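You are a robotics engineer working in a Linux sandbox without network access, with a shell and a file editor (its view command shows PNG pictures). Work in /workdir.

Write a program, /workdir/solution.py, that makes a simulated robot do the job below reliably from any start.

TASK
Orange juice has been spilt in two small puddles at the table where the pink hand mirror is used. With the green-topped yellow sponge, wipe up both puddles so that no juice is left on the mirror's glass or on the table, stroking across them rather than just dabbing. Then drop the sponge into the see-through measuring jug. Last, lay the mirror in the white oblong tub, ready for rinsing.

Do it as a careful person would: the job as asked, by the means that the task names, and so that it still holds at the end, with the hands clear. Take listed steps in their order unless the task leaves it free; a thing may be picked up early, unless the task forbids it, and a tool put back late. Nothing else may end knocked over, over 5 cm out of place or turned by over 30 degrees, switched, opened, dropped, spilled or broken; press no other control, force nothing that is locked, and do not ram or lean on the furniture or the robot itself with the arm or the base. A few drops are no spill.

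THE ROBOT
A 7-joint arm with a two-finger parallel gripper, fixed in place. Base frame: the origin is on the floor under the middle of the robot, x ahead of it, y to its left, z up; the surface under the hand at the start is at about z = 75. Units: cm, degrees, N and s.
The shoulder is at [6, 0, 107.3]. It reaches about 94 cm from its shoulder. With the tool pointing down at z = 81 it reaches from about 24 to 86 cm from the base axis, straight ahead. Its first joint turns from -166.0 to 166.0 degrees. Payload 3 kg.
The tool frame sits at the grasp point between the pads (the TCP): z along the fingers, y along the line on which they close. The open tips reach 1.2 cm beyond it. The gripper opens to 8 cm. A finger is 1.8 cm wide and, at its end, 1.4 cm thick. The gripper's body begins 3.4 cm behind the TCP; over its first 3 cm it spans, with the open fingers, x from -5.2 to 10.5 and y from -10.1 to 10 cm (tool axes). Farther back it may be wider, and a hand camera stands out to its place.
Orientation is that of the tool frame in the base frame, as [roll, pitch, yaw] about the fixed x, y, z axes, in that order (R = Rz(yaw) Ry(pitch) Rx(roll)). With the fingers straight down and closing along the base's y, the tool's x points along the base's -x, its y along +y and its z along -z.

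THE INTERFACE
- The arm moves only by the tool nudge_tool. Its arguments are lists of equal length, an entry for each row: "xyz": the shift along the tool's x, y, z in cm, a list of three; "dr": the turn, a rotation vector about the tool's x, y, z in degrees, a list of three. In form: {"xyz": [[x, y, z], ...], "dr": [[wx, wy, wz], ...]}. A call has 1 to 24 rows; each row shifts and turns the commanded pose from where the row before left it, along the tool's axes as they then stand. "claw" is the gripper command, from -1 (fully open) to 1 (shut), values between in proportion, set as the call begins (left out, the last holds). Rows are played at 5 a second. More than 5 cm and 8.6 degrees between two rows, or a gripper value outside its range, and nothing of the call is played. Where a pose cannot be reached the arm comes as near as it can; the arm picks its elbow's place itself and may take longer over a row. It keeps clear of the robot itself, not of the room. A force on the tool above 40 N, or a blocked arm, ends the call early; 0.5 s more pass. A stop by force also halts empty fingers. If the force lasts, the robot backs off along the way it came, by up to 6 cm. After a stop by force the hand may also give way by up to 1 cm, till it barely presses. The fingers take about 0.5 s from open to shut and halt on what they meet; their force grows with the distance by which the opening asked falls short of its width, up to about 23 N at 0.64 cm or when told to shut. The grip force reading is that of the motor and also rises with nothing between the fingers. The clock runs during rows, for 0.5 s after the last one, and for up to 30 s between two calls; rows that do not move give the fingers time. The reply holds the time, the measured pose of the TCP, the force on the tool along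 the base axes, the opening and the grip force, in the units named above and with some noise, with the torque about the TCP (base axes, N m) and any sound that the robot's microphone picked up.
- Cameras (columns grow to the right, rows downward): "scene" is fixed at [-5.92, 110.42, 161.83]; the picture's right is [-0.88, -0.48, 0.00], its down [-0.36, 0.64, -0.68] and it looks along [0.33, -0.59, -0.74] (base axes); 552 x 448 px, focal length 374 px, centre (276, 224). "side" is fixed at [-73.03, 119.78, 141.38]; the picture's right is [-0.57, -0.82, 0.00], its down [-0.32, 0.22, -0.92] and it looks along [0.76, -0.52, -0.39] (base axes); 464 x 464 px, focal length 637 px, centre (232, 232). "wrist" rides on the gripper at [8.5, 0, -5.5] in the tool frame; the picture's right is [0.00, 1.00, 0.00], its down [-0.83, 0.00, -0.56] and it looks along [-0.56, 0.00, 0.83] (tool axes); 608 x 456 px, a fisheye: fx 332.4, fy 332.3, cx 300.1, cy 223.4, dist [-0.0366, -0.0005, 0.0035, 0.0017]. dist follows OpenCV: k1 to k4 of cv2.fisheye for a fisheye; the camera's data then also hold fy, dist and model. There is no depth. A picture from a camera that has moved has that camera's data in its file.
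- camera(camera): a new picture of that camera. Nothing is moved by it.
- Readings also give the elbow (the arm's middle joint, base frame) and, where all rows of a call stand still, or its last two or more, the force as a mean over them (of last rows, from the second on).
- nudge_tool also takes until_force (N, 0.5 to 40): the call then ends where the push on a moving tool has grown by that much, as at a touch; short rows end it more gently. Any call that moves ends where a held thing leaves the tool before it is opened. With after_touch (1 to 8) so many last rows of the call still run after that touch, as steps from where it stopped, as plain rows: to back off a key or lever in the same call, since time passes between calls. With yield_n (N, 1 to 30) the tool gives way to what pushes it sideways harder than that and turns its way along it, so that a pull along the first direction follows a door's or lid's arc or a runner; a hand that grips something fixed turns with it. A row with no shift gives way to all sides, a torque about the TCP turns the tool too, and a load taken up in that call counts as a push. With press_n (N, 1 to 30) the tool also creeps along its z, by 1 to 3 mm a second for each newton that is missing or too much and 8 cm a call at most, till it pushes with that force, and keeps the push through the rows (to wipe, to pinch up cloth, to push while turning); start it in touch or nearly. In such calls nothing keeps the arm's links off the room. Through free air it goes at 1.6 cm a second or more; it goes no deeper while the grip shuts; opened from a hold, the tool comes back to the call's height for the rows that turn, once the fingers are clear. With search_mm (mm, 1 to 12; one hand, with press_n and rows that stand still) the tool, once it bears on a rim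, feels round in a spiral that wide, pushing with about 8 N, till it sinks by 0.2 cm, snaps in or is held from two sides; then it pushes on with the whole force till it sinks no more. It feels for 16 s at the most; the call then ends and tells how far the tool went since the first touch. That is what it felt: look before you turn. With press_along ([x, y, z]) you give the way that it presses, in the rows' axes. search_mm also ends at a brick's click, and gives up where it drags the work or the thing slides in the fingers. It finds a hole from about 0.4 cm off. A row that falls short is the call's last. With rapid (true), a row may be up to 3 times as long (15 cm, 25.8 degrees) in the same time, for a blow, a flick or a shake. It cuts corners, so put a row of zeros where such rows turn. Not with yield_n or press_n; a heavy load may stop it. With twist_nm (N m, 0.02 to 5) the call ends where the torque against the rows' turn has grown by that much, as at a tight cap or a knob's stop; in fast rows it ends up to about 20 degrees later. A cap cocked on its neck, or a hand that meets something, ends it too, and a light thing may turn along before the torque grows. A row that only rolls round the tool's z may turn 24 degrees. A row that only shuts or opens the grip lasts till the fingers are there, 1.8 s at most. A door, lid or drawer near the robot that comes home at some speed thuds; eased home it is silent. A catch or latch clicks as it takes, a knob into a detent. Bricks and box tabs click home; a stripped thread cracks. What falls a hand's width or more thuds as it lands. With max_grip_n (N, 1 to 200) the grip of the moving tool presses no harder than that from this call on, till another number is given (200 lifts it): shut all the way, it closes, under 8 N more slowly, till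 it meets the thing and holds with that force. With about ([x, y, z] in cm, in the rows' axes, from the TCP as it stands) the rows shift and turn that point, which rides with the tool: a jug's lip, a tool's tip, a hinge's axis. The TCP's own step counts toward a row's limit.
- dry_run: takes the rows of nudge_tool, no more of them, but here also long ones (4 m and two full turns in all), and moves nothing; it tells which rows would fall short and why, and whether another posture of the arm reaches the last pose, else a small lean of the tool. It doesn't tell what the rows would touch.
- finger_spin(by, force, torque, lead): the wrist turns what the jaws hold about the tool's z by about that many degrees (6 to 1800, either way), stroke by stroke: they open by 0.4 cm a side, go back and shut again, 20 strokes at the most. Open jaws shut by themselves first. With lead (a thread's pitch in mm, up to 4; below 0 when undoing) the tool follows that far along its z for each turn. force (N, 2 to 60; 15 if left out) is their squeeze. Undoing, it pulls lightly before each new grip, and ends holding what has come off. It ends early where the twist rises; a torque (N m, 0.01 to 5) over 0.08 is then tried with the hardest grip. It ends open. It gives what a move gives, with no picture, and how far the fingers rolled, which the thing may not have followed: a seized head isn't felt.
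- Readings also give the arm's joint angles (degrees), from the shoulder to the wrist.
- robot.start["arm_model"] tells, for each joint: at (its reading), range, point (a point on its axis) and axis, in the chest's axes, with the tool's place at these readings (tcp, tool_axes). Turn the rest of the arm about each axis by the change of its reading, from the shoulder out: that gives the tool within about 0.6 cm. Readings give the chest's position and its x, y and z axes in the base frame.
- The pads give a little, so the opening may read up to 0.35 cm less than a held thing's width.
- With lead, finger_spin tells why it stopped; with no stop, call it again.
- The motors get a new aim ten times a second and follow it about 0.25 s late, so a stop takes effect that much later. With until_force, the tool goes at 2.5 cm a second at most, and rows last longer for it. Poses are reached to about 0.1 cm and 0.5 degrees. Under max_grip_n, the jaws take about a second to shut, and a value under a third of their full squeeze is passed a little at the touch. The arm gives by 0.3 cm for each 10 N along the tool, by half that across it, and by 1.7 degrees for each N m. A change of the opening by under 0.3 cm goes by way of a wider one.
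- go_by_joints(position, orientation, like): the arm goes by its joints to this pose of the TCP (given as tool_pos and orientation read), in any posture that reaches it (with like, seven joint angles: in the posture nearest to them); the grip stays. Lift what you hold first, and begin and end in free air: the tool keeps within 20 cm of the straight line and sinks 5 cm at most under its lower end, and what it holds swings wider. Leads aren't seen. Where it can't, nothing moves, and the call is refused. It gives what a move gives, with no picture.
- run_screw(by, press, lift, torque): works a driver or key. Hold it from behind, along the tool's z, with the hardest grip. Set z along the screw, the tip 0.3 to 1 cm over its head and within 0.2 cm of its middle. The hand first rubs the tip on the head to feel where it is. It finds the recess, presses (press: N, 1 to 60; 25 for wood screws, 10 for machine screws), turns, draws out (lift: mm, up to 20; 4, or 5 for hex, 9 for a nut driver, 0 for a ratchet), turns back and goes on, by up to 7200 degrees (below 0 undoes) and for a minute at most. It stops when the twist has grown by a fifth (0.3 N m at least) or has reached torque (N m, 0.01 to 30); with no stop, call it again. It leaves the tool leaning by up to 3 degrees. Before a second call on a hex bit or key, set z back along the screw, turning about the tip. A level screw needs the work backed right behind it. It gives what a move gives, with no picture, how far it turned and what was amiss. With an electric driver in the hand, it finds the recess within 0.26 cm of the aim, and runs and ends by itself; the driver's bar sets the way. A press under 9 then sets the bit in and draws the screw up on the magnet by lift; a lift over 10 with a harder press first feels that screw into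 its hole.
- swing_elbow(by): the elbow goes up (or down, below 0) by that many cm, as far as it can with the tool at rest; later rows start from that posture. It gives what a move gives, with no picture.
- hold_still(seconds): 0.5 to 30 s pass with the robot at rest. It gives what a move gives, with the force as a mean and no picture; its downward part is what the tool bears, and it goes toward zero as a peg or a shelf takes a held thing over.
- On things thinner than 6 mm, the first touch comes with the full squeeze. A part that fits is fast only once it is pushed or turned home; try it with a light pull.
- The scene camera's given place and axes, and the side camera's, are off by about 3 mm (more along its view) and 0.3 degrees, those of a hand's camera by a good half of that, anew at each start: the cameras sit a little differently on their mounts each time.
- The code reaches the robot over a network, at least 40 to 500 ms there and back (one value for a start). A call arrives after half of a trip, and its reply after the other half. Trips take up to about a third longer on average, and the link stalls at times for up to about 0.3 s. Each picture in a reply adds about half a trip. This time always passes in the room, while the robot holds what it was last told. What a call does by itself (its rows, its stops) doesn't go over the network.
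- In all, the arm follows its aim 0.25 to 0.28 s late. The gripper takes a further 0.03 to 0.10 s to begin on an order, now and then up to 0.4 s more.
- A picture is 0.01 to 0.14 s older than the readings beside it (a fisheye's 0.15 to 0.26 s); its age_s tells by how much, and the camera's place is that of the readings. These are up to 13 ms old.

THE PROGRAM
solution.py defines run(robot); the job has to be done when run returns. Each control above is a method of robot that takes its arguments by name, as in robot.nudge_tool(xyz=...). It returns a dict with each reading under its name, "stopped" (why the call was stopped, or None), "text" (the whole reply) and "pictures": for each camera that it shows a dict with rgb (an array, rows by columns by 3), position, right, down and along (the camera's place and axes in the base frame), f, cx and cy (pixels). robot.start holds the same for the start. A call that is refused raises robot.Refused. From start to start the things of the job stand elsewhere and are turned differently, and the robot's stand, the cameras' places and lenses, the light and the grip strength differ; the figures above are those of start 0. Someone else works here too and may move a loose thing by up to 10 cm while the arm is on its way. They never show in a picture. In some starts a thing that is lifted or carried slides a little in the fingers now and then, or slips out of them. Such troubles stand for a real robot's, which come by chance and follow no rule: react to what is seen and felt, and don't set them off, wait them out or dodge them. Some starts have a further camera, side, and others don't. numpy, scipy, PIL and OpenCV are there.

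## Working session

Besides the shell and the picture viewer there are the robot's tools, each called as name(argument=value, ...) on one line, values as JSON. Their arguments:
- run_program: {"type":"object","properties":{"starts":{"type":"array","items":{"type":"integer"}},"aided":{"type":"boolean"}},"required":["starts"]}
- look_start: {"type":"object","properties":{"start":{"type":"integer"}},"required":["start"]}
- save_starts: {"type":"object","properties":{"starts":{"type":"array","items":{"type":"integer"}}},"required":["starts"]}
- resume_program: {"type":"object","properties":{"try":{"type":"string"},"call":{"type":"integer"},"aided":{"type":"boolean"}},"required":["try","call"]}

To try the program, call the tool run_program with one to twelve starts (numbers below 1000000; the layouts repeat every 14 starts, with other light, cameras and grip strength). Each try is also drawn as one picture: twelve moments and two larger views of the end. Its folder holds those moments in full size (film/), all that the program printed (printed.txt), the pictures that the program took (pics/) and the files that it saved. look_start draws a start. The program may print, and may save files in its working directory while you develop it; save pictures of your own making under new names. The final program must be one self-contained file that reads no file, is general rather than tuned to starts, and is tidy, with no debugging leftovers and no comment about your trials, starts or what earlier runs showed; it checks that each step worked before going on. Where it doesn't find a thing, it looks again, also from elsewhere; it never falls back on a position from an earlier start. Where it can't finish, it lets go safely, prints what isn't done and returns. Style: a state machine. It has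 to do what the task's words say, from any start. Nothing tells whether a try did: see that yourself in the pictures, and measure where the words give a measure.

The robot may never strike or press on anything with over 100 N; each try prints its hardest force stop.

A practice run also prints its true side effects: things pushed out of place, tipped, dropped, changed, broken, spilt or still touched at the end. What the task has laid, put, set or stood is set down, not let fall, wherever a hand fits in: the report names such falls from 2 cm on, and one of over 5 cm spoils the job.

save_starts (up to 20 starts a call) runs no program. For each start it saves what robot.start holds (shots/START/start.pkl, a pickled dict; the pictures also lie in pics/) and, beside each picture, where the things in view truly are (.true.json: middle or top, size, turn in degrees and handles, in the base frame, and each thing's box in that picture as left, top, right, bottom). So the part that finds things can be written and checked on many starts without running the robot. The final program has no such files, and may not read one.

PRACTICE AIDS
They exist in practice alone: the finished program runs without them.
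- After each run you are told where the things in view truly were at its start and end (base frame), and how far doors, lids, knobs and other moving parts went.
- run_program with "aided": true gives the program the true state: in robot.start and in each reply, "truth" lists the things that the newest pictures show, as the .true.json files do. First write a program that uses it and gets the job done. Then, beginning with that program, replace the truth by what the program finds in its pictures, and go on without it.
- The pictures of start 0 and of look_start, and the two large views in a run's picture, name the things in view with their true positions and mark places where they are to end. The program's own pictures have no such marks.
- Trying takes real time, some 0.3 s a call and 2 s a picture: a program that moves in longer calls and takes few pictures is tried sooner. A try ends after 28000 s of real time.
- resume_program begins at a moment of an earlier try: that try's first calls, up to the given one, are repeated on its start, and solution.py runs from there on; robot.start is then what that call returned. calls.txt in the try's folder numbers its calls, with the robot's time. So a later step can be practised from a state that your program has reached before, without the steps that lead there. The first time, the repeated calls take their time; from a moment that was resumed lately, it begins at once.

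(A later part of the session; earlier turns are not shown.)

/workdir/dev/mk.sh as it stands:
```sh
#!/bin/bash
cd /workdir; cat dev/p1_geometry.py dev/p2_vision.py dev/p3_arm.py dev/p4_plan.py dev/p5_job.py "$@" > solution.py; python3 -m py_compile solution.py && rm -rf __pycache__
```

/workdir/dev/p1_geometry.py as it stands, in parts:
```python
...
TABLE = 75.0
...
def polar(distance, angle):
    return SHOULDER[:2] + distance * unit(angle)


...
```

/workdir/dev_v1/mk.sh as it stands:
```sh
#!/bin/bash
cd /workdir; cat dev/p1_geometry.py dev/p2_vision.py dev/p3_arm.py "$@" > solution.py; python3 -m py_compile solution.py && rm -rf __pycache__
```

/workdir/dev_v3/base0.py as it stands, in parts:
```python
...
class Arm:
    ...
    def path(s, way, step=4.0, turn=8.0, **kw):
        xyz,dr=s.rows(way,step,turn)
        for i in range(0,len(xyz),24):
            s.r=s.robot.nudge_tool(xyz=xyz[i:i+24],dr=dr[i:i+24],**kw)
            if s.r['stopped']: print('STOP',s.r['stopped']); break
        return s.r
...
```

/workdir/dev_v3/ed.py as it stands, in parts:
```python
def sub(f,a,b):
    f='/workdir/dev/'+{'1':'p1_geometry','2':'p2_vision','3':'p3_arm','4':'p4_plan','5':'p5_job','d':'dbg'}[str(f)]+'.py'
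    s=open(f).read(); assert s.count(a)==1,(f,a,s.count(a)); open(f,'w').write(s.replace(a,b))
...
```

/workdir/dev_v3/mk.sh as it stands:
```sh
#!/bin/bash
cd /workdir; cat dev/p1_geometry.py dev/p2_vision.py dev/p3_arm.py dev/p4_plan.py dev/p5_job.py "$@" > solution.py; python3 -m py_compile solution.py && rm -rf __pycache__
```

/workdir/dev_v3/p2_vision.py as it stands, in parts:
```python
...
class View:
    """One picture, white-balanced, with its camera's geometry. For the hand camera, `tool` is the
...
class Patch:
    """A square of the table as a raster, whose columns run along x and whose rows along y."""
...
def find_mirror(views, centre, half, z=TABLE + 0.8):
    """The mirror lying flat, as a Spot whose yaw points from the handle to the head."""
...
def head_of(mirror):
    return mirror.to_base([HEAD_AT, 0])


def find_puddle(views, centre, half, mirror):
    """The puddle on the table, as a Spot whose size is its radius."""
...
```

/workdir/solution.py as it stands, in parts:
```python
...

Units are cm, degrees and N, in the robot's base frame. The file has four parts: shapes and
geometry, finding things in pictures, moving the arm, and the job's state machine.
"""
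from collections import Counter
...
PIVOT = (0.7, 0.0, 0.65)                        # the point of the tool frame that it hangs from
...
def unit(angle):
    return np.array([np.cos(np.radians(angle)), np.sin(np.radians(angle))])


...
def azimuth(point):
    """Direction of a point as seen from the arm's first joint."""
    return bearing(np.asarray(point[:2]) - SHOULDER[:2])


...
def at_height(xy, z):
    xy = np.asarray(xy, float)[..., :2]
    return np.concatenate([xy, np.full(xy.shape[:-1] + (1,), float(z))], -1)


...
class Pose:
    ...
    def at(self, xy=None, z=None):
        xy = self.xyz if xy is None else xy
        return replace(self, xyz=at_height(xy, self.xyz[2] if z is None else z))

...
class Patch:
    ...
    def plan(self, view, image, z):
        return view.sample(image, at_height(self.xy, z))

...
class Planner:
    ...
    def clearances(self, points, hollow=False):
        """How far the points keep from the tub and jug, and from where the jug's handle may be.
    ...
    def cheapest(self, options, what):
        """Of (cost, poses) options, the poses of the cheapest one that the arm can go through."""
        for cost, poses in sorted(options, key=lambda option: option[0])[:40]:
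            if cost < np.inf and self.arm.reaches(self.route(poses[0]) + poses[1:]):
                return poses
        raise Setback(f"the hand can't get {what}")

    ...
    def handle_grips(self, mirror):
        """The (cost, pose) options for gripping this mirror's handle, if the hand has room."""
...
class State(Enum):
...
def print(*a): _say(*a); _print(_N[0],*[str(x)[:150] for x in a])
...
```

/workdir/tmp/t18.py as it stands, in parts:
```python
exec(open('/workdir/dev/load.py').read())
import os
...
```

```bash
cd /workdir; cat dev/p5_job.py
```

```text
# ----------------------------------------------------------------------------- the job

MOST_VISITS, MOST_SETBACKS = 20, 5      # for each state
GLASS_LANES = (0, 0.8, -0.8)            # each is wiped once, and once more if juice is left
MOST_TABLE_WIPES = 6
PINCH = 0.66                            # of its width: holds the sponge without wringing it out
FINDERS = {"sponge": find_sponge, "mirror": find_any_mirror, "jug": find_jug, "tub": find_tub}
# Places of the hand camera for a close look: cm toward the robot and to the left, height, lean.
VIEWPOINTS = {"sponge": [(12, 0, 103, -5)], "mirror": [(12, 10, 109, -5), (12, -10, 109, -5)],
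              "jug": [(5, 0, 105, 0)], "tub": [(14, -10, 112, -5), (14, 10, 112, -5)]}
# Sweeps over the table: distance from the robot, angle to either side, number of pictures.
SWEEPS = ((41, 50, 6), (58, 52, 8), (49, 65, 11))


class State(Enum):
    SURVEY = "finding the things"
    FETCH_SPONGE = "taking the sponge"
    REST_SPONGE = "setting the sponge down for a better grip"
    WIPE_GLASS = "wiping the mirror's glass"
    WIPE_TABLE = "wiping the table"
    DROP_SPONGE = "dropping the sponge into the jug"
    CHECK_JUG = "looking for the sponge in the jug"
    CHECK_MIRROR = "seeing where the mirror lies"
    DRAG_MIRROR = "drawing the mirror to where the hand has room"
    FETCH_MIRROR = "taking the mirror"
    LAY_MIRROR = "laying the mirror in the tub"
    BACK_OFF = "backing off"
    GIVE_UP = "giving up"
    DONE = "done"


class Job:
    """The state machine. Each state is a method, which checks its work and returns the next."""

    def __init__(self, robot):
        self.robot = robot
        self.arm = Arm(robot, self.check_hold)
        self.plan = Planner(self.arm)
        self.at = self.plan.at
        self.to_do = [State.SURVEY, State.WIPE_GLASS, State.WIPE_TABLE, State.DROP_SPONGE,
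                      State.LAY_MIRROR]
        self.unfinished = []        # steps that were carried out but didn't get their result
        self.held = None            # "sponge", "mirror" or None
        self.seat = None            # how the held thing was last seen to sit in the fingers
        self.way_down = []          # poses that put the held thing back where it was taken
        self.sponge_home = None
        self.maybe_wet = []         # places on the table that are still to be looked over
        self.wipes = Counter()

    def run(self):
        state, visits, setbacks = State.SURVEY, Counter(), Counter()
        while state is not State.DONE:
            visits[state] += 1
            if visits[state] > MOST_VISITS or setbacks[state] >= MOST_SETBACKS:
                state = State.GIVE_UP
            try:
                state = getattr(self, state.name.lower())()
            except (Setback, self.robot.Refused) as trouble:
                print(f"Setback in {state.value}: {trouble}.")
                setbacks[state] += 1
                state = State.DONE if state is State.GIVE_UP else State.BACK_OFF
        left = ", ".join(step.value for step in self.unfinished + self.to_do)
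        print(f"Not done: {left}." if left else "The job is done.")

    def next_state(self):
        if not self.to_do:
            return State.DONE
        if self.held or self.to_do[0] is State.SURVEY:
            return self.to_do[0]
        if self.to_do[0] is State.LAY_MIRROR:
            return State.CHECK_MIRROR
        return State.CHECK_JUG if self.to_do[0] is State.DROP_SPONGE else State.FETCH_SPONGE

    def finish_step(self, worked=True):
        step = self.to_do.pop(0)
        if not worked:
            self.unfinished.append(step)
        return self.next_state()

    # ---- states

    def survey(self):
        self.arm.straighten()
        self.search([name for name in (*FINDERS, "puddle") if name not in self.at])
        self.sponge_home = self.at["sponge"].xy
        self.suspect(self.at["puddle"].xy)
        self.suspect(head_of(self.at["mirror"]))
        return self.finish_step()

    def fetch_sponge(self):
        for name, near in (("tub", 30), ("jug", 25)):
            if np.linalg.norm(self.at[name].xy - self.at["sponge"].xy) < near:
                self.locate(name)
        self.locate("sponge")
        grip = self.hover("sponge", find_sponge, self.plan.sponge_grip)
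        self.descend(grip, OPEN)
        size = self.at["sponge"].size
        self.arm.set_opening(PINCH * size[1])
        self.take("sponge", held_sponge_parts(size), [grip, grip.backed(7)])
        askew = abs(grip.roll) + abs(grip.lean) > 4
        off_centre = np.linalg.norm(grip.xyz[:2] - self.at["sponge"].xy) > 1
        return State.REST_SPONGE if askew or off_centre else self.next_state()

    def rest_sponge(self):
        down = self.plan.resting_place(self.sponge_home)
        self.travel(down.backed(3))
        self.arm.move([down.backed(-2)], step=0.4, until_force=3)
        self.let_go(OPEN, down.xyz[:2])
        self.arm.move([down.backed(8)], step=2.5)
        return State.FETCH_SPONGE

    def wipe_glass(self):
        """The mirror is light and slides, so the strokes are gentle and run outward, and the
        mirror is looked at again after each pair of them."""
        view, head = self.look_at_glass()
        count = self.wipes["glass"]
        if count >= len(GLASS_LANES):
            clean = not len(self.juice_round(view, head, on_glass=True))
            if clean or count >= 2 * len(GLASS_LANES):
                return self.finish_step(clean)
        if not self.sponge_sits_well():
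            return State.REST_SPONGE
        lane = GLASS_LANES[count % len(GLASS_LANES)]
        ends = [end.at(end.to_base([lane, 0, 0]))
                for end in self.plan.stroke_ends(head, TABLE + MIRROR_THICK, 4.5)]
        for start, end in (ends, ends[::-1]):
            self.stroke([blend(start, end, 0.15), end], press=1.1, step=0.45)
        self.wipes["glass"] += 1
        return State.WIPE_GLASS

    def wipe_table(self):
        """Wipe the puddle, and then whatever drops show at the places that may be wet."""
        place = self.maybe_wet[0]
        view = self.look_aside(place)
        if self.wipes["table"]:
            drops = self.juice_round(view, place, on_glass=False)
            if not len(drops):
                self.maybe_wet.pop(0)
                return State.WIPE_TABLE if self.maybe_wet else self.finish_step()
            if self.wipes["table"] >= MOST_TABLE_WIPES:
                return self.finish_step(worked=False)
            place = drops[np.linalg.norm(drops - drops[0], axis=1) < 6].mean(0)
        if not self.sponge_sits_well():
            return State.REST_SPONGE
        first, last = self.plan.stroke_ends(place, TABLE, 5.5)
        self.stroke([end.at(end.to_base([lane, 0, 0]))
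                     for lane in (0, 1.2, -1.2) for end in (first, last, first)], press=4, step=1.2)
        self.wipes["table"] += 1
        return State.WIPE_TABLE

    def drop_sponge(self):
        jug = self.locate("jug")
        if not self.sponge_sits_well():
            return State.REST_SPONGE
        above = self.plan.above_jug()
        self.travel(above)
        self.look()
        drop = self.plan.over_jug(above.heading, above.lean)
        self.arm.move([drop.at(z=above.xyz[2]), drop], step=2)
        self.let_go(OPEN, jug.xy)
        self.arm.move([drop.at(z=drop.xyz[2] + 7)])
        return State.CHECK_JUG

    def check_jug(self):
        jug = self.at["jug"]
        views = [self.look_from(jug.xy, 5, left, 105, 0) for left in (-3, 3)]
        return self.finish_step() if sponge_in_jug(views, jug) else State.FETCH_SPONGE

    def check_mirror(self):
        tub, mirror = self.locate("tub"), self.locate("mirror")
        if mirror_in_tub(mirror, tub):
            return self.finish_step()
        return State.FETCH_MIRROR if mirror.tilt or self.plan.handle_grips(mirror) else State.DRAG_MIRROR

    def drag_mirror(self):
        ends = self.plan.dragging(self.at["puddle"].xy)
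        self.arm.set_opening(0)
        self.stroke(ends, press=4, step=0.8)
        return State.CHECK_MIRROR

    def fetch_mirror(self):
        if self.at["mirror"].tilt:
            grip = self.plan.mirror_grip()
            self.travel(grip.backed(11))
            self.descend(grip, HANDLE_OPENING)
        else:
            grip = self.hover("mirror", find_mirror, self.plan.mirror_grip)
            self.descend(grip, HANDLE_OPENING, beyond=0.4)
        self.arm.set_opening(0)
        self.seat = HANDLE_GRIP, 70
        self.take("mirror", self.swinging_mirror(), self.plan.raising(grip))
        return State.LAY_MIRROR

    def lay_mirror(self):
        tub = self.at["tub"]
        self.travel(self.plan.above_tub())
        seen = find_tub([self.look()], tub.xy, 12, expected=tub)
        if seen is None or np.linalg.norm(seen.xy - tub.xy) > 1.2:
            tub = self.locate("tub")
            self.travel(self.plan.above_tub())
        grip, droop = self.seat
        way = self.plan.laying(grip, droop - self.arm.pose.lean)
        self.arm.move(way[:-1], step=2.5)
        self.arm.move(way[-1:], step=0.4, until_force=5)
        self.let_go(RELEASE_OPENING, tub.xy)
        self.arm.move([self.arm.pose.backed(8)], step=2)
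        return State.CHECK_MIRROR

    def back_off(self):
        self.rise()
        if self.held != "mirror":
            self.arm.straighten()
        return self.next_state()

    def give_up(self):
        """Put back what the fingers hold, and move clear."""
        if self.held:
            self.travel(self.way_down[0])
            self.arm.move(self.way_down, step=0.5, until_force=5)
            self.let_go(OPEN, self.arm.pose.xyz[:2])
        self.rise()
        return State.DONE

    # ---- looking

    def look(self):
        """A picture with the held thing blanked out, after noting how that sits in the fingers."""
        view, tool = self.arm.look(), self.arm.pose
        if self.held == "sponge":
            size = self.at["sponge"].size
            self.seat = find_held_sponge(view, tool, size)
            parts = held_sponge_parts(size, *(self.seat or ()))
            self.plan.load = parts[0]
            view.blank_out(silhouette(view, [tool.to_base(parts[0])]))
        elif self.held == "mirror":
            self.seat = find_held_mirror(view, tool) or self.seat
            self.plan.load = np.vstack(self.swinging_mirror())
            view.blank_out(binary_fill_holes(view.mask(PALE_PINK) > 0))
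        return view

    def look_from(self, target, *viewpoint, **options):
        self.travel(self.plan.viewpoint(target, *viewpoint, **options))
        return self.look()

    def look_aside(self, target, turn=0):
        """A picture from the side that lies farther in on the table, where the tub stands.
        From there the glass doesn't mirror the held sponge."""
        side = np.copysign(1, wrap(bearing(self.at["tub"].xy - target) - azimuth(target)))
        return self.look_from(target, 4, 13 * side, 100, turn=-turn * side)

    def search(self, names):
        """Sweep the hand camera over the table till all these things are found."""
        scene = View(self.robot.camera(camera="scene")["pictures"]["scene"])
        middle = polar(55, azimuth(self.arm.pose.xyz))
        hint = find_sponge([scene], middle, 80) or find_mirror([scene], middle, 80)
        middle = polar(55, azimuth(hint.xy if hint else middle))
        missing = list(names)
        for distance, spread, count in SWEEPS:
            centre = np.clip(azimuth(middle), spread - WIDEST_AZIMUTH, WIDEST_AZIMUTH - spread)
            angles = centre + np.linspace(-spread, spread, count)
            if azimuth(self.arm.pose.xyz) > centre:
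                angles = angles[::-1]
            views = [self.look_from(polar(distance, angle), 0, 0, 119, -15) for angle in angles]
            for name in list(missing):
                if name in FINDERS:
                    found = FINDERS[name](views, middle, 55)
                else:
                    found = find_puddle(views, middle, 60, self.at.get("mirror"))
                if found:
                    self.at[name] = found
                    missing.remove(name)
            if not missing:
                return
        raise Setback(f"can't find the {' and the '.join(missing)}")

    def look_for(self, name, place):
        views = [self.look_from(place, *viewpoint) for viewpoint in VIEWPOINTS[name]]
        return FINDERS[name](views, place, 14 if name in ("tub", "jug") else 24)

    def locate(self, name):
        """Look afresh at a thing, which someone may have moved; from elsewhere if need be."""
        last = Spot(self.at[name].xy, azimuth(self.at[name].xy))
        for place in last.to_base([(0, 0), (0, 9), (8, 0), (0, -9), (-8, 0)]):
            found = self.look_for(name, place)
            if found:
                break
        else:
            self.search([name])
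            found = self.at[name]
        if np.linalg.norm(found.xy - place) > 6:
            found = self.look_for(name, found.xy) or found
        self.at[name] = found
        return found

    def hover(self, name, find, plan_grip):
        """Bring the open hand over a thing and see it again from there. Returns the grip."""
        for _ in range(3):
            last = self.at[name].xy
            self.travel(plan_grip().backed(11), claw=claw_for(OPEN))
            seen = find([self.look()], last, 20)
            if seen is None:
                raise Setback(f"the {name} is no longer in sight")
            self.at[name] = seen
            if np.linalg.norm(seen.xy - last) < 1.5:
                return plan_grip()
        raise Setback(f"the {name} doesn't stay put")

    def look_at_glass(self):
        """A picture that shows all of the mirror's glass, and the middle of the glass."""
        for _ in range(3):
            last = head_of(self.at["mirror"])
            view = self.look_aside(last)
            seen = find_mirror([view], last, 18)
            self.at["mirror"] = seen or self.locate("mirror")
            head = head_of(self.at["mirror"])
            self.suspect(head)
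            if seen and np.linalg.norm(head - last) < 2:
                return view, head
        raise Setback("the mirror doesn't stay put")

    def juice_round(self, view, centre, on_glass):
        """Points at which juice shows in this view, and also in a second one from elsewhere."""
        def traces_in(picture):
            if on_glass:
                return find_traces(picture, centre, GLASS_RADIUS, TABLE + MIRROR_THICK)
            traces = find_traces(picture, centre, 10, TABLE)
            return traces[mirror_distance(self.at["mirror"].to_local(traces)) > 1]

        first = traces_in(view)
        if not len(first):
            return first
        second = traces_in(self.look_aside(centre, turn=35))
        return second[KDTree(first).query(second)[0] < 0.6]

    def suspect(self, place):
        if all(np.linalg.norm(place - known) > 3 for known in self.maybe_wet):
            self.maybe_wet.append(place)

    def sponge_sits_well(self):
        along, down = self.seat or (np.inf, np.inf)
        return abs(along) < 1.5 and -0.4 < down < 1.1

    def swinging_mirror(self):
        """Points wherever the held mirror may hang, since it can turn between the fingers."""
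        return [part for droop in (40, 65, 90) for part in held_mirror_parts(self.seat[0], droop)]

    # ---- handling

    def travel(self, goal, **options):
        step = 3 if self.held == "mirror" else LONGEST_STEP
        self.arm.move(self.plan.route(goal), step=step, **options)

    def rise(self):
        """Go straight up till the hand's body is over the things, and unwind the wrist there."""
        here = self.arm.pose
        clear, high = (here.at(z=max(here.xyz[2], JUG_RIM + over)).drawn_in() for over in (-2, 8))
        self.arm.move([clear, high.unwound()], step=2.5)

    def descend(self, grip, opening, beyond=0.0):
        """Bring the fingers down round a thing, and that far beyond to feel for the table."""
        self.arm.move([grip.backed(9.5)], claw=claw_for(opening))
        self.arm.move([grip.backed(1.5)], step=0.5, until_force=4)
        if gap(self.arm.pose, grip.backed(1.5)) < 0.8:
            self.arm.move([grip.backed(-beyond)], step=0.1, until_force=3)
        if abs(grip.to_local(self.arm.pose.xyz)[2]) > 0.6:
            self.plan.wariness += 4
            raise Setback("the hand met something on its way down")

    def take(self, name, parts, way_up):
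        self.held, self.plan.load, self.way_down = name, np.vstack(parts), way_up[::-1]
        self.check_hold()
        self.arm.move(way_up[1:], step=2.5)

    def check_hold(self):
        if self.held and (self.arm.opening < 0.8 or self.arm.reading["gripper_force"] < 1.0):
            name = self.held
            self.note_release(self.arm.pose.xyz[:2])
            raise Setback(f"the {name} isn't in the fingers")

    def note_release(self, place):
        self.at[self.held] = replace(self.at[self.held], xy=place)
        self.held, self.plan.load = None, NO_LOAD

    def let_go(self, opening, place):
        self.note_release(place)
        self.arm.set_opening(opening)

    def stroke(self, poses, press, step):
        """Touch the sponge down at the first pose and wipe through the others with that force."""
        self.travel(poses[0].backed(3))
        self.arm.move([poses[0].backed(1.2)], step=2)
        self.arm.move([poses[0].backed(-1)], step=0.2, until_force=2.5)
        self.arm.stand(6, press_n=press)
        for pose in poses[1:]:
            self.arm.move([self.arm.pose.at(pose.xyz)], step=step, press_n=press)
        self.arm.move([self.arm.pose.backed(3)], step=2)


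def run(robot):
    Job(robot).run()
```

```bash
cd /workdir; cp -r dev dev_v4; dev/mk.sh; awk 'length>100 {print FILENAME": "FNR": "length": "$0}' dev/p[1-5]*.py; python3 -m pyflakes solution.py 2>&1 | head; python3 - <<'E'
import ast,re
src=open('solution.py').read()
t=ast.parse(src)
names=set()
for n in ast.walk(t):
    if isinstance(n,(ast.FunctionDef,ast.ClassDef)): names.add(n.name)
for n in t.body:
    if isinstance(n,ast.Assign):
        for x in ast.walk(n.targets[0]):
            if isinstance(x,ast.Name): names.add(x.id)
    if isinstance(n,(ast.Import,ast.ImportFrom)):
        for a in n.names: names.add(a.asname or a.name)
for nm in sorted(names):
    if len(re.findall(r'\b'+nm+r'\b',src))<2: print('unused',nm)
# unused locals
for f in ast.walk(t):
    if isinstance(f,ast.FunctionDef):
        st={x.id for x in ast.walk(f) if isinstance(x,ast.Name) and isinstance(x.ctx,ast.Store)}|{a.arg for a in f.args.args}
        ld={x.id for x in ast.walk(f) if isinstance(x,ast.Name) and isinstance(x.ctx,ast.Load)}
        u=st-ld-{'_','self'}
        if u: print(f.name,u)
E
cat dev/ed.py; ls runs | tail -5
```

```text
dev/p1_geometry.py: 146: 104:             pose = replace(self, lean=self.lean + tilt * outward[0], roll=self.roll + tilt * outward[1])
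dev/p1_geometry.py: 193: 102:     return [turn.apply(np.vstack([at_height(outline, z) for z in (-0.45, 0.45)]) - [grip, aside, off])
dev/p4_plan.py: 19: 101:         cos, sin = unit(slope + share * max(70 - slope, 0)) * (length + share) - unit(slope) * length
dev/p4_plan.py: 112: 101:         return self.cheapest([(abs(out - 1), [pose.at(pose.xyz[:2] + out * unit(azimuth(pose.xyz)))])
dev/p4_plan.py: 220: 103:             room = min(self.clearances(outline + at_height(shift * share, 0))[0] for share in (0.5, 1))
dev/p5_job.py: 175: 105:         return State.FETCH_MIRROR if mirror.tilt or self.plan.handle_grips(mirror) else State.DRAG_MIRROR
python3.13: No module named pyflakes
unused back_off
unused check_jug
unused check_mirror
unused drag_mirror
unused drop_sponge
unused fetch_mirror
unused fetch_sponge
unused give_up
unused lay_mirror
unused rest_sponge
unused survey
unused wipe_glass
unused wipe_table
def sub(f,a,b):
    f='/workdir/dev/'+{'1':'p1_geometry','2':'p2_vision','3':'p3_arm','4':'p4_plan','5':'p5_job','d':'dbg'}[str(f)]+'.py'
    s=open(f).read(); assert s.count(a)==1,(f,a,s.count(a)); open(f,'w').write(s.replace(a,b))
def between(f,a,b,new):
    f='/workdir/dev/'+{'1':'p1_geometry','2':'p2_vision','3':'p3_arm','4':'p4_plan','5':'p5_job','d':'dbg'}[str(f)]+'.py'
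    s=open(f).read(); assert s.count(a)==1,(f,a,s.count(a)); i=s.index(a); j=s.index(b,i+1) if b else len(s); open(f,'w').write(s[:i]+new+s[j:])
037_start206
037_start207
037_start208
037_start209
038_start203
```

```bash
cd /workdir; python3 - <<'E'
exec(open('/workdir/dev/ed.py').read())
sub(1,"""            pose = replace(self, lean=self.lean + tilt * outward[0], roll=self.roll + tilt * outward[1])
""","""            lean, roll = [self.lean, self.roll] + tilt * outward
            pose = replace(self, lean=lean, roll=roll)
""")
sub(1,"""    return [turn.apply(np.vstack([at_height(outline, z) for z in (-0.45, 0.45)]) - [grip, aside, off])
            + PIVOT for outline in outlines]
""","""    slabs = [np.vstack([at_height(outline, z) for z in (-0.45, 0.45)]) for outline in outlines]
    return [turn.apply(slab - [grip, aside, off]) + PIVOT for slab in slabs]
""")
sub(1,"""Units are cm, degrees and N, in the robot's base frame. The file has four parts: shapes and
geometry, finding things in pictures, moving the arm, and the job's state machine.
""","""Units are cm, degrees and N, in the robot's base frame. The file has five parts: shapes and
geometry, finding things in pictures, moving the arm, planning poses, and the job's state machine.
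""")
sub(4,"""        cos, sin = unit(slope + share * max(70 - slope, 0)) * (length + share) - unit(slope) * length
        arc.append(grip.at(grip.xyz[:2] - cos * unit(grip.heading), grip.xyz[2] + sin))
""","""        raised = slope + share * max(70 - slope, 0)
        out, up = unit(raised) * (length + share) - unit(slope) * length
        arc.append(grip.at(grip.xyz[:2] - out * unit(grip.heading), grip.xyz[2] + up))
""")
sub(4,"""        return self.cheapest([(abs(out - 1), [pose.at(pose.xyz[:2] + out * unit(azimuth(pose.xyz)))])
                              for out in (0, 5, -5, 10, -10, 15)], "a view")[0]
""","""        outward = unit(azimuth(pose.xyz))
        return self.cheapest([(abs(out - 1), [pose.at(pose.xyz[:2] + out * outward)])
                              for out in (0, 5, -5, 10, -10, 15)], "a view")[0]
""")
sub(4,"""            room = min(self.clearances(outline + at_height(shift * share, 0))[0] for share in (0.5, 1))
""","""            room = min(self.clearances(outline + at_height(shift * share, 0))[0]
                       for share in (0.5, 1))
""")
sub(5,"""        return State.FETCH_MIRROR if mirror.tilt or self.plan.handle_grips(mirror) else State.DRAG_MIRROR
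""","""        within_grasp = mirror.tilt or self.plan.handle_grips(mirror)
        return State.FETCH_MIRROR if within_grasp else State.DRAG_MIRROR
""")
sub(5,'''"""Touch the sponge down at the first pose and wipe through the others with that force."""''',
 '''"""Touch down at the first pose, and slide through the others pressing with that force."""''')
E
dev/mk.sh; awk 'length>100' solution.py | wc -l; grep -n "open(\|import os\|pickle\|truth" solution.py
```

```text
0
```

run_program(starts=[300,301,302,303,304,305,306], aided=false)

```text
start 300: the program ran to its end; ended at 280 s after 189 calls; force stops 0; side effects: none; picture: runs/039_start300/film.png
truly, at the start (base frame, cm): sponge middle [55.5, 21.7, 76.6]; measuring jug middle [34.9, -11.0, 82.2], turned -16.0 degrees; hand mirror middle [40.7, 36.2, 75.6], turned 94.0 degrees; soaking tub top [86.3, 32.5, 75.3], turned 66.0 degrees
truly, at the end (base frame, cm): sponge middle [33.3, -10.7, 80.1]; measuring jug middle [34.9, -11.0, 82.2], turned -16.0 degrees; hand mirror middle [85.8, 33.1, 76.0], turned 61.0 degrees; soaking tub top [86.3, 32.5, 75.3], turned 66.0 degrees; soaking tub middle [86.3, 32.5, 78.7], turned 66.0 degrees; round hair tangle middle [80.6, -8.8, 78.2]; flat hair tangle middle [76.7, -9.5, 78.2]; mint hairbrush middle [72.6, -9.8, 76.4], turned 6.0 degrees
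truly, parts that move: centre table drawer slides from 0 (shut) to 344 (open) mm: 0 at the start, 0 to 0 on the way, 0 at the end; top right table drawer slides from 0 (shut) to 344 (open) mm: 0 at the start, 0 to 0 on the way, 0 at the end; middle right table drawer slides from 0 (shut) to 344 (open) mm: 0 at the start, 0 to 0 on the way, 0 at the end
The job is done.

start 301: the program ran to its end; ended at 374 s after 199 calls; force stops 0; side effects: none; picture: runs/039_start301/film.png
truly, at the start (base frame, cm): sponge middle [31.4, 56.3, 76.6]; measuring jug middle [32.8, 28.9, 82.2], turned 151.0 degrees; hand mirror middle [8.5, 58.0, 75.6], turned -45.0 degrees; soaking tub top [49.0, 72.2, 75.3], turned -85.0 degrees
truly, at the end (base frame, cm): sponge middle [34.4, 27.8, 80.1]; measuring jug middle [32.8, 28.9, 82.2], turned 151.0 degrees; hand mirror middle [49.1, 72.0, 76.0], turned 95.0 degrees; soaking tub top [49.0, 72.2, 75.3], turned -85.0 degrees; flat hair tangle middle [64.5, 51.0, 78.2]; soaking tub middle [49.0, 72.2, 78.7], turned -85.0 degrees; round hair tangle middle [66.7, 54.3, 78.2]; mint hairbrush middle [61.8, 48.0, 76.4], turned 51.0 degrees; long hair tangle middle [73.6, 43.0, 78.2]; small hair tangle middle [77.2, 45.3, 78.2]; pink hairbrush middle [70.5, 39.7, 76.4], turned 40.0 degrees
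truly, parts that move: centre table drawer slides from 0 (shut) to 344 (open) mm: 0 at the start, 0 to 0 on the way, 0 at the end; top right table drawer slides from 0 (shut) to 344 (open) mm: 0 at the start, 0 to 0 on the way, 0 at the end
The job is done.

start 302: the program ran to its end; ended at 446 s after 239 calls; force stops 0; side effects: none; picture: runs/039_start302/film.png
truly, at the start (base frame, cm): sponge middle [53.4, 15.6, 76.6]; measuring jug middle [43.0, -4.1, 82.2], turned -177.0 degrees; hand mirror middle [42.0, 35.0, 75.6], turned -90.0 degrees; soaking tub top [69.0, 37.0, 75.3], turned -158.0 degrees
truly, at the end (base frame, cm): sponge middle [44.0, -4.2, 80.1]; measuring jug middle [43.0, -4.1, 82.2], turned -177.0 degrees; hand mirror middle [68.7, 36.5, 76.0], turned 22.0 degrees; soaking tub top [69.0, 37.0, 75.3], turned -158.0 degrees; soaking tub middle [69.0, 37.0, 78.7], turned -158.0 degrees; lilac hairbrush middle [65.6, 56.0, 76.4], turned 3.0 degrees; flat hair tangle middle [76.7, -9.5, 78.2]; round hair tangle middle [80.6, -8.8, 78.2]; mint hairbrush middle [72.6, -9.8, 76.4], turned 6.0 degrees
truly, parts that move: top right table drawer slides from 0 (shut) to 344 (open) mm: 0 at the start, 0 to 0 on the way, 0 at the end; centre table drawer slides from 0 (shut) to 344 (open) mm: 0 at the start, 0 to 0 on the way, 0 at the end; top left table drawer slides from 0 (shut) to 344 (open) mm: 0 at the start, 0 to 0 on the way, 0 at the end
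Setback in taking the mirror: the mirror isn't in the fingers.
The job is done.

start 303: the program ran to its end; ended at 305 s after 192 calls; force stops 0; side effects: none; picture: runs/039_start303/film.png
truly, at the start (base frame, cm): sponge middle [26.1, 66.4, 76.6]; measuring jug middle [50.8, 27.1, 82.2], turned 108.0 degrees; hand mirror middle [8.5, 58.0, 75.6], turned -45.0 degrees; soaking tub top [55.9, 71.3, 75.3], turned 112.0 degrees
truly, at the end (base frame, cm): sponge middle [51.3, 25.7, 80.1]; measuring jug middle [50.8, 27.1, 82.2], turned 108.0 degrees; hand mirror middle [55.8, 71.2, 76.0], turned 109.0 degrees; soaking tub top [55.9, 71.3, 75.3], turned 112.0 degrees; flat hair tangle middle [64.5, 51.0, 78.2]; round hair tangle middle [66.7, 54.3, 78.2]; mint hairbrush middle [61.8, 48.0, 76.4], turned 51.0 degrees; soaking tub middle [55.9, 71.3, 78.7], turned 112.0 degrees; long hair tangle middle [73.6, 42.9, 78.2]; small hair tangle middle [77.2, 45.3, 78.2]; pink hairbrush middle [70.5, 39.7, 76.4], turned 40.0 degrees; brush-cleaning rake middle [84.9, 35.3, 75.7], turned -45.0 degrees
truly, parts that move: centre table drawer slides from 0 (shut) to 344 (open) mm: 0 at the start, 0 to 0 on the way, 0 at the end; top left table drawer slides from 0 (shut) to 344 (open) mm: 0 at the start, 0 to 0 on the way, 0 at the end; top right table drawer slides from 0 (shut) to 344 (open) mm: 0 at the start, 0 to 0 on the way, 0 at the end; middle right table drawer slides from 0 (shut) to 344 (open) mm: 0 at the start, 0 to 0 on the way, 0 at the end; middle left table drawer slides from 0 (shut) to 344 (open) mm: 0 at the start, 0 to 0 on the way, 0 at the end
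The job is done.

start 304: the program ran to its end; ended at 316 s after 199 calls; force stops 0; side effects: none; picture: runs/039_start304/film.png
truly, at the start (base frame, cm): sponge middle [54.8, 21.8, 76.6]; measuring jug middle [37.5, -14.5, 82.2], turned 98.0 degrees; hand mirror middle [42.0, 35.0, 75.6], turned -90.0 degrees; soaking tub top [78.8, 18.9, 75.3], turned -7.0 degrees
truly, at the end (base frame, cm): sponge middle [36.8, -15.7, 80.1]; measuring jug middle [37.5, -14.5, 82.2], turned 98.0 degrees; hand mirror middle [78.4, 18.5, 76.0], turned -6.0 degrees; soaking tub top [78.8, 18.9, 75.3], turned -6.0 degrees; soaking tub middle [78.8, 18.9, 78.7], turned -6.0 degrees; round hair tangle middle [80.6, -8.8, 78.2]; flat hair tangle middle [76.7, -9.5, 78.2]; mint hairbrush middle [72.6, -9.8, 76.4], turned 6.0 degrees; long hair tangle middle [77.4, -21.7, 78.2]; small hair tangle middle [81.6, -22.6, 78.2]; pink hairbrush middle [72.9, -21.8, 76.4], turned -5.0 degrees
truly, parts that move: centre table drawer slides from 0 (shut) to 344 (open) mm: 0 at the start, 0 to 0 on the way, 0 at the end; top right table drawer slides from 0 (shut) to 344 (open) mm: 0 at the start, 0 to 0 on the way, 0 at the end; top left table drawer slides from 0 (shut) to 344 (open) mm: 0 at the start, 0 to 0 on the way, 0 at the end
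The job is done.

start 305: the program ran to its end; ended at 432 s after 236 calls; force stops 0; side effects: none; picture: runs/039_start305/film.png
truly, at the start (base frame, cm): sponge middle [35.9, 68.0, 76.6]; measuring jug middle [41.9, 15.4, 82.2], turned -163.0 degrees; hand mirror middle [12.0, 54.4, 75.6], turned -45.0 degrees; soaking tub top [52.2, 55.0, 75.3], turned 62.0 degrees
truly, at the end (base frame, cm): sponge middle [42.4, 16.5, 80.1]; measuring jug middle [41.9, 15.4, 82.2], turned -163.0 degrees; hand mirror middle [52.4, 54.2, 76.0], turned 64.0 degrees; soaking tub top [52.2, 54.3, 75.3], turned 63.0 degrees; flat hair tangle middle [68.0, 47.5, 78.2]; soaking tub middle [52.2, 54.3, 78.7], turned 63.0 degrees; mint hairbrush middle [65.3, 44.4, 76.4], turned 51.0 degrees; round hair tangle middle [70.3, 50.7, 78.2]; long hair tangle middle [77.2, 39.4, 78.2]; pink hairbrush middle [74.1, 36.1, 76.4], turned 40.0 degrees; small hair tangle middle [80.7, 41.7, 78.2]; brush-cleaning rake middle [88.5, 31.7, 75.7], turned -45.0 degrees
truly, parts that move: centre table drawer slides from 0 (shut) to 344 (open) mm: 0 at the start, 0 to 0 on the way, 0 at the end; top right table drawer slides from 0 (shut) to 344 (open) mm: 0 at the start, 0 to 0 on the way, 0 at the end
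Setback in laying the mirror in the tub: the mirror isn't in the fingers.
The job is done.

start 306: the program ran to its end; ended at 327 s after 198 calls; force stops 0; side effects: none; picture: runs/039_start306/film.png
truly, at the start (base frame, cm): sponge middle [32.2, 60.2, 76.6]; measuring jug middle [32.6, 30.0, 82.2], turned 43.0 degrees; hand mirror middle [4.3, 63.0, 75.6], turned 40.0 degrees; soaking tub top [41.4, 82.0, 75.3], turned -136.0 degrees
truly, at the end (base frame, cm): sponge middle [30.7, 29.9, 80.3]; measuring jug middle [32.6, 30.0, 82.2], turned 43.0 degrees; hand mirror middle [41.9, 81.6, 76.0], turned 45.0 degrees; soaking tub top [41.4, 82.0, 75.3], turned -136.0 degrees; soaking tub middle [41.4, 82.0, 78.7], turned -136.0 degrees; flat hair tangle middle [60.9, 54.6, 78.2]; round hair tangle middle [63.2, 57.8, 78.2]; mint hairbrush middle [58.3, 51.5, 76.4], turned 51.0 degrees; long hair tangle middle [70.1, 46.5, 78.2]; small hair tangle middle [73.7, 48.8, 78.2]; pink hairbrush middle [67.0, 43.2, 76.4], turned 40.0 degrees
truly, parts that move: centre table drawer slides from 0 (shut) to 344 (open) mm: 0 at the start, 0 to 0 on the way, 0 at the end; top right table drawer slides from 0 (shut) to 344 (open) mm: 0 at the start, 0 to 0 on the way, 0 at the end; top left table drawer slides from 0 (shut) to 344 (open) mm: 0 at the start, 0 to 0 on the way, 0 at the end; middle right table drawer slides from 0 (shut) to 344 (open) mm: 0 at the start, 0 to 0 on the way, 0 at the end
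The job is done.
```

View /workdir/runs/039_start305/film.png

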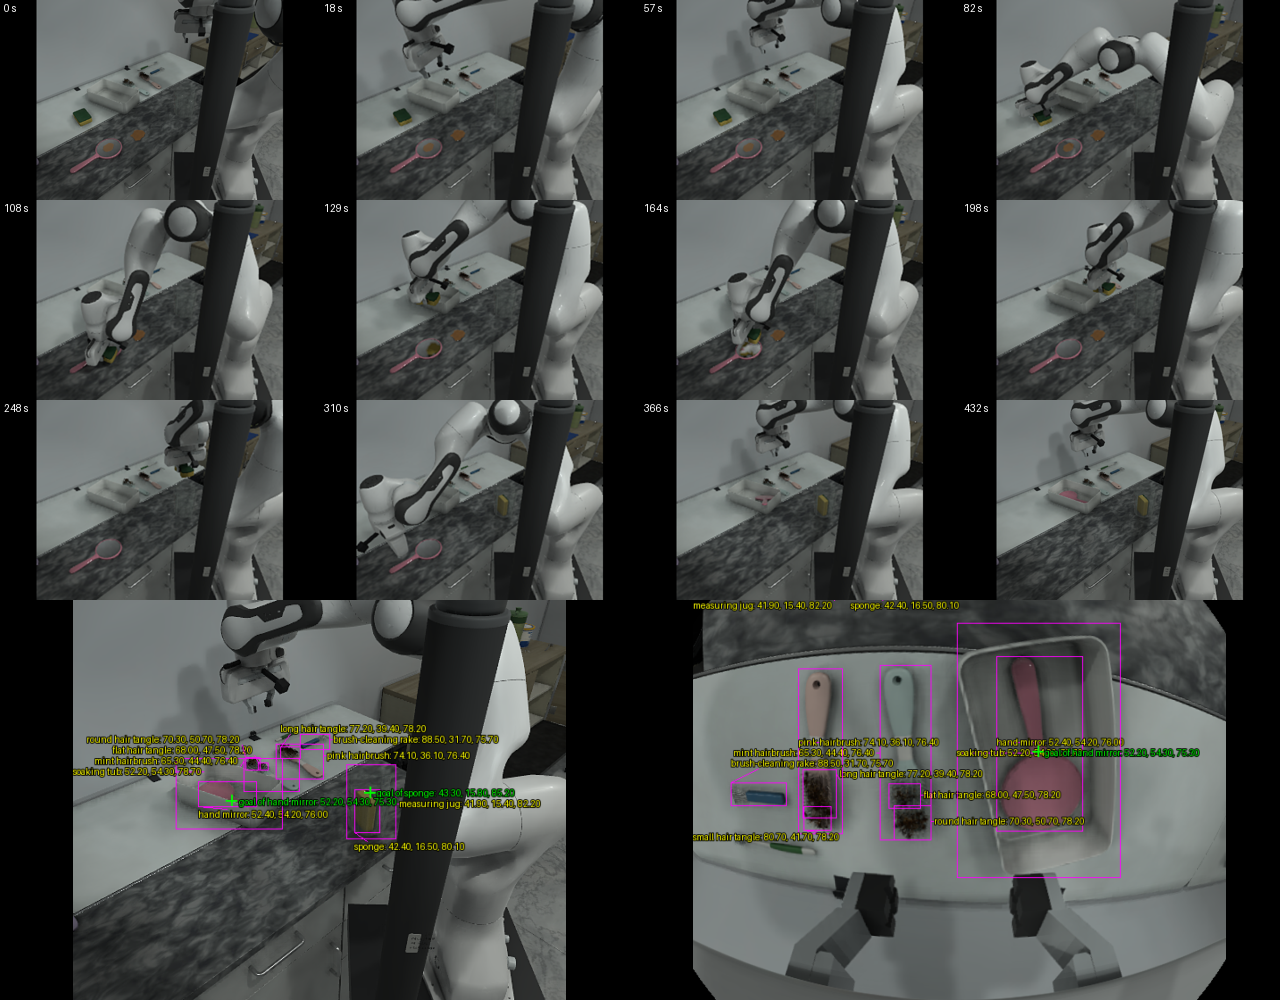

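```bash
cd /workdir; ls runs/039_start305 runs/039_start305/film; ls runs/039_start305/pics | tail -40 | tr '\n' ' '; cut -c1-170 runs/039_start305/calls.txt | sed -n 165,215p
```

```text
runs/039_start305:
calls.txt
film
film.png
pics
printed.txt
solution.py

runs/039_start305/film:
00_0s.png
01_18s.png
02_57s.png
03_82s.png
04_108s.png
05_129s.png
06_164s.png
07_198s.png
08_248s.png
09_310s.png
10_366s.png
11_432s.png
164_wrist.json 164_wrist.png 172_wrist.json 172_wrist.png 176_wrist.json 176_wrist.png 181_wrist.json 181_wrist.png 185_wrist.json 185_wrist.png 189_wrist.json 189_wrist.png 194_wrist.json 194_wrist.png 200_wrist.json 200_wrist.png 211_wrist.json 211_wrist.png 219_wrist.json 219_wrist.png 223_wrist.json 223_wrist.png 227_wrist.json 227_wrist.png 231_wrist.json 231_wrist.png 236_wrist.json 236_wrist.png 240_wrist.json 240_wrist.png 251_wrist.json 251_wrist.png 261_wrist.json 261_wrist.png 265_wrist.json 265_wrist.png 269_wrist.json 269_wrist.png 274_wrist.json 274_wrist.png 165 306.1 s nudge_tool
166 308.1 s nudge_tool
167 309.5 s hold_still
168 309.9 s camera
169 310.8 s dry_run
170 312.4 s nudge_tool
171 316.5 s nudge_tool
172 321.1 s nudge_tool
173 323.0 s nudge_tool
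174 327.5 s nudge_tool
175 333.3 s nudge_tool
176 335.9 s nudge_tool
177 337.3 s hold_still
178 337.7 s camera
179 340.0 s dry_run
180 342.3 s nudge_tool
181 343.4 s nudge_tool
182 343.8 s dry_run
183 346.1 s nudge_tool
184 347.4 s hold_still
185 347.8 s camera
186 348.5 s dry_run
187 351.2 s nudge_tool
188 352.5 s hold_still
189 353.0 s camera
190 355.9 s dry_run
191 357.8 s nudge_tool
192 359.1 s hold_still
193 359.5 s camera
194 360.2 s dry_run
195 362.3 s nudge_tool
196 363.7 s hold_still
197 364.2 s camera
198 366.2 s dry_run
199 368.9 s nudge_tool
200 370.3 s hold_still
201 370.8 s camera
202 371.5 s dry_run
203 374.2 s nudge_tool
204 375.6 s hold_still
205 375.9 s camera
206 378.1 s dry_run
207 381.4 s nudge_tool
208 383.0 s nudge_tool
209 387.0 s nudge_tool
210 391.1 s nudge_tool
211 393.0 s nudge_tool
212 396.3 s nudge_tool
213 399.4 s nudge_tool
214 400.8 s hold_still
215 401.2 s camera
```

```bash
cd /workdir; ls dev tmp | tr '\n' ' '; cat dev/load.py; cat runs/039_start305/pics/164_wrist.json; ls runs/039_start305/pics | grep png | tr '\n' ' '; python3 -c "
from PIL import Image; print(Image.open('runs/039_start305/film/11_432s.png').size)"
```

```text
dev: base0.py dbg.py ed.py inj_drag.py inj_mirror.py inj_resume.py inj_sponge.py inj_survey.py lg.py load.py mk.sh p1_geometry.py p2_vision.py p3_arm.py p4_plan.py p5_job.py sv.py tools.py x1.py x10.py x2.py x3.py x4.py x5.py x6.py x7.py x8.py x9.py  tmp: a.png b.png clear.py col.py held.pkl m0.png m1.png m2.png m3.png m4.png mont.py o0.txt o1 o1.txt o2 s.py t1.py t10.py t11.py t12.py t13.py t14.py t15.py t16.py t17.py t18.py t2.py t3.py t4.py t5.py t6.py t7.py t8.py t9.py tub2.py tubs.pkl x.py import sys; sys.path.insert(0,'/workdir/dev')
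exec(''.join(open('/workdir/dev/%s.py'%n).read() for n in ('p1_geometry','p2_vision','p3_arm','p4_plan','p5_job')))
from tools import grid,label,datasets,pickle,glob,loadpic,ortho,chroma
import time
def views_of(D,kind):
    return [View(p,Pose.from_matrix(t,R),hand_boxes(8)) for n,p,t,R in D['pics'] if n==kind]
def err(s,t,per=360):
    if s is None: return '   --none--   '
    return '%4.2f %5.1f'%(np.linalg.norm(s.xy-t[:2]), wrap(s.yaw-t[2],per) if len(t)>2 else 0)
def runviews(run):
    return pickle.load(open('/workdir/runs/%s/v.pkl'%run,'rb'))['views']
def runlog(run):
    return pickle.load(open('/workdir/runs/%s/v.pkl'%run,'rb'))['log']
def vw(e,extra=()): return View(e['pic'],Pose.from_matrix(e['xyz'],e['R']),hand_boxes(e['opening'])+list(extra))
{"position": [44.31, 11.95, 109.27], "right": [0.9197, 0.3927, 0.0031], "down": [0.299, -0.6951, -0.6538], "along": [-0.2545, 0.6021, -0.7567], "f": 332.4, "cx": 300.1, "cy": 223.4, "fy": 332.3, "dist": [-0.0366, -0.0005, 0.0035, 0.0017], "model": "fisheye", "age_s": 0.17}000_scene.png 000_side.png 000_wrist.png 001_scene.png 005_wrist.png 010_wrist.png 015_wrist.png 020_wrist.png 025_wrist.png 029_wrist.png 035_wrist.png 040_wrist.png 045_wrist.png 049_wrist.png 063_wrist.png 084_wrist.png 105_wrist.png 125_wrist.png 130_wrist.png 151_wrist.png 155_wrist.png 159_wrist.png 164_wrist.png 172_wrist.png 176_wrist.png 181_wrist.png 185_wrist.png 189_wrist.png 194_wrist.png 200_wrist.png 211_wrist.png 219_wrist.png 223_wrist.png 227_wrist.png 231_wrist.png 236_wrist.png 240_wrist.png 251_wrist.png 261_wrist.png 265_wrist.png 269_wrist.png 274_wrist.png (640, 400)
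```

```bash
cd /workdir; cat > dev/audit.py <<'E'
"""python3 dev/audit.py 'runs/039_*' -> tmp/a.png : before / after wiping (plan views), end views."""
import sys,json,glob,os
exec(open('/workdir/dev/load.py').read())
from PIL import Image
def load(f):
    p=json.load(open(f[:-4]+'.json')); p['rgb']=np.array(Image.open(f).convert('RGB')); return p
rows=[]
for run in sorted(sum((glob.glob(a) for a in sys.argv[1:]),[])):
    fs=sorted(glob.glob(run+'/pics/*_wrist.png')); V=[View(load(f)) for f in fs]
    sv=[v for v in V[:16] if v.position[2]>116]
    mid=np.mean([v.position[:2] for v in sv[1:]],0); mid=polar(55,azimuth(mid))
    m=find_mirror(sv,mid,55); pd=find_puddle(sv,mid,60,m)
    c=(head_of(m)+pd.xy)/2
    P=Patch(c,17,0.125)
    def plan(v,z=TABLE+0.5):
        im,seen=P.plan(v,v.rgb,z); im=im*(170/np.percentile(im.mean(2),92))
        g=im.mean(2,keepdims=True); return np.clip(g+1.8*(im-g),0,255).astype(np.uint8)[::-1]
    before=min(sv,key=lambda v:np.linalg.norm(v.position[:2]-c))
    # views after the last low (wiping) view in which the mirror is still on the table
    low=max(i for i,v in enumerate(V) if abs(v.position[2]-100)<0.7 and np.linalg.norm(v.position[:2]-c)<32)
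    aft=[v for v in V[low+1:] if abs(v.position[2]-109)<0.6 and np.linalg.norm(v.position[:2]-c)<32][:2]
    tiles=[plan(before)]+[plan(v) for v in [V[low]]+aft]
    while len(tiles)<4: tiles.append(tiles[0]*0)
    h=tiles[0].shape[0]
    e=np.array(Image.open(fs[-1]).convert('RGB')); tiles.append(cv2.resize(e,(h*4//3,h),interpolation=cv2.INTER_AREA))
    r=np.ascontiguousarray(np.hstack(tiles)); cv2.putText(r,os.path.basename(run),(4,16),0,0.55,(255,255,0),2); rows.append(r)
for k in range(0,len(rows),4):
    Image.fromarray(np.vstack(rows[k:k+4])).save('/workdir/tmp/%s.png'%'abcd'[k//4])
print(len(rows))
E
python3 dev/audit.py 'runs/039_*'
```

```text
7
```

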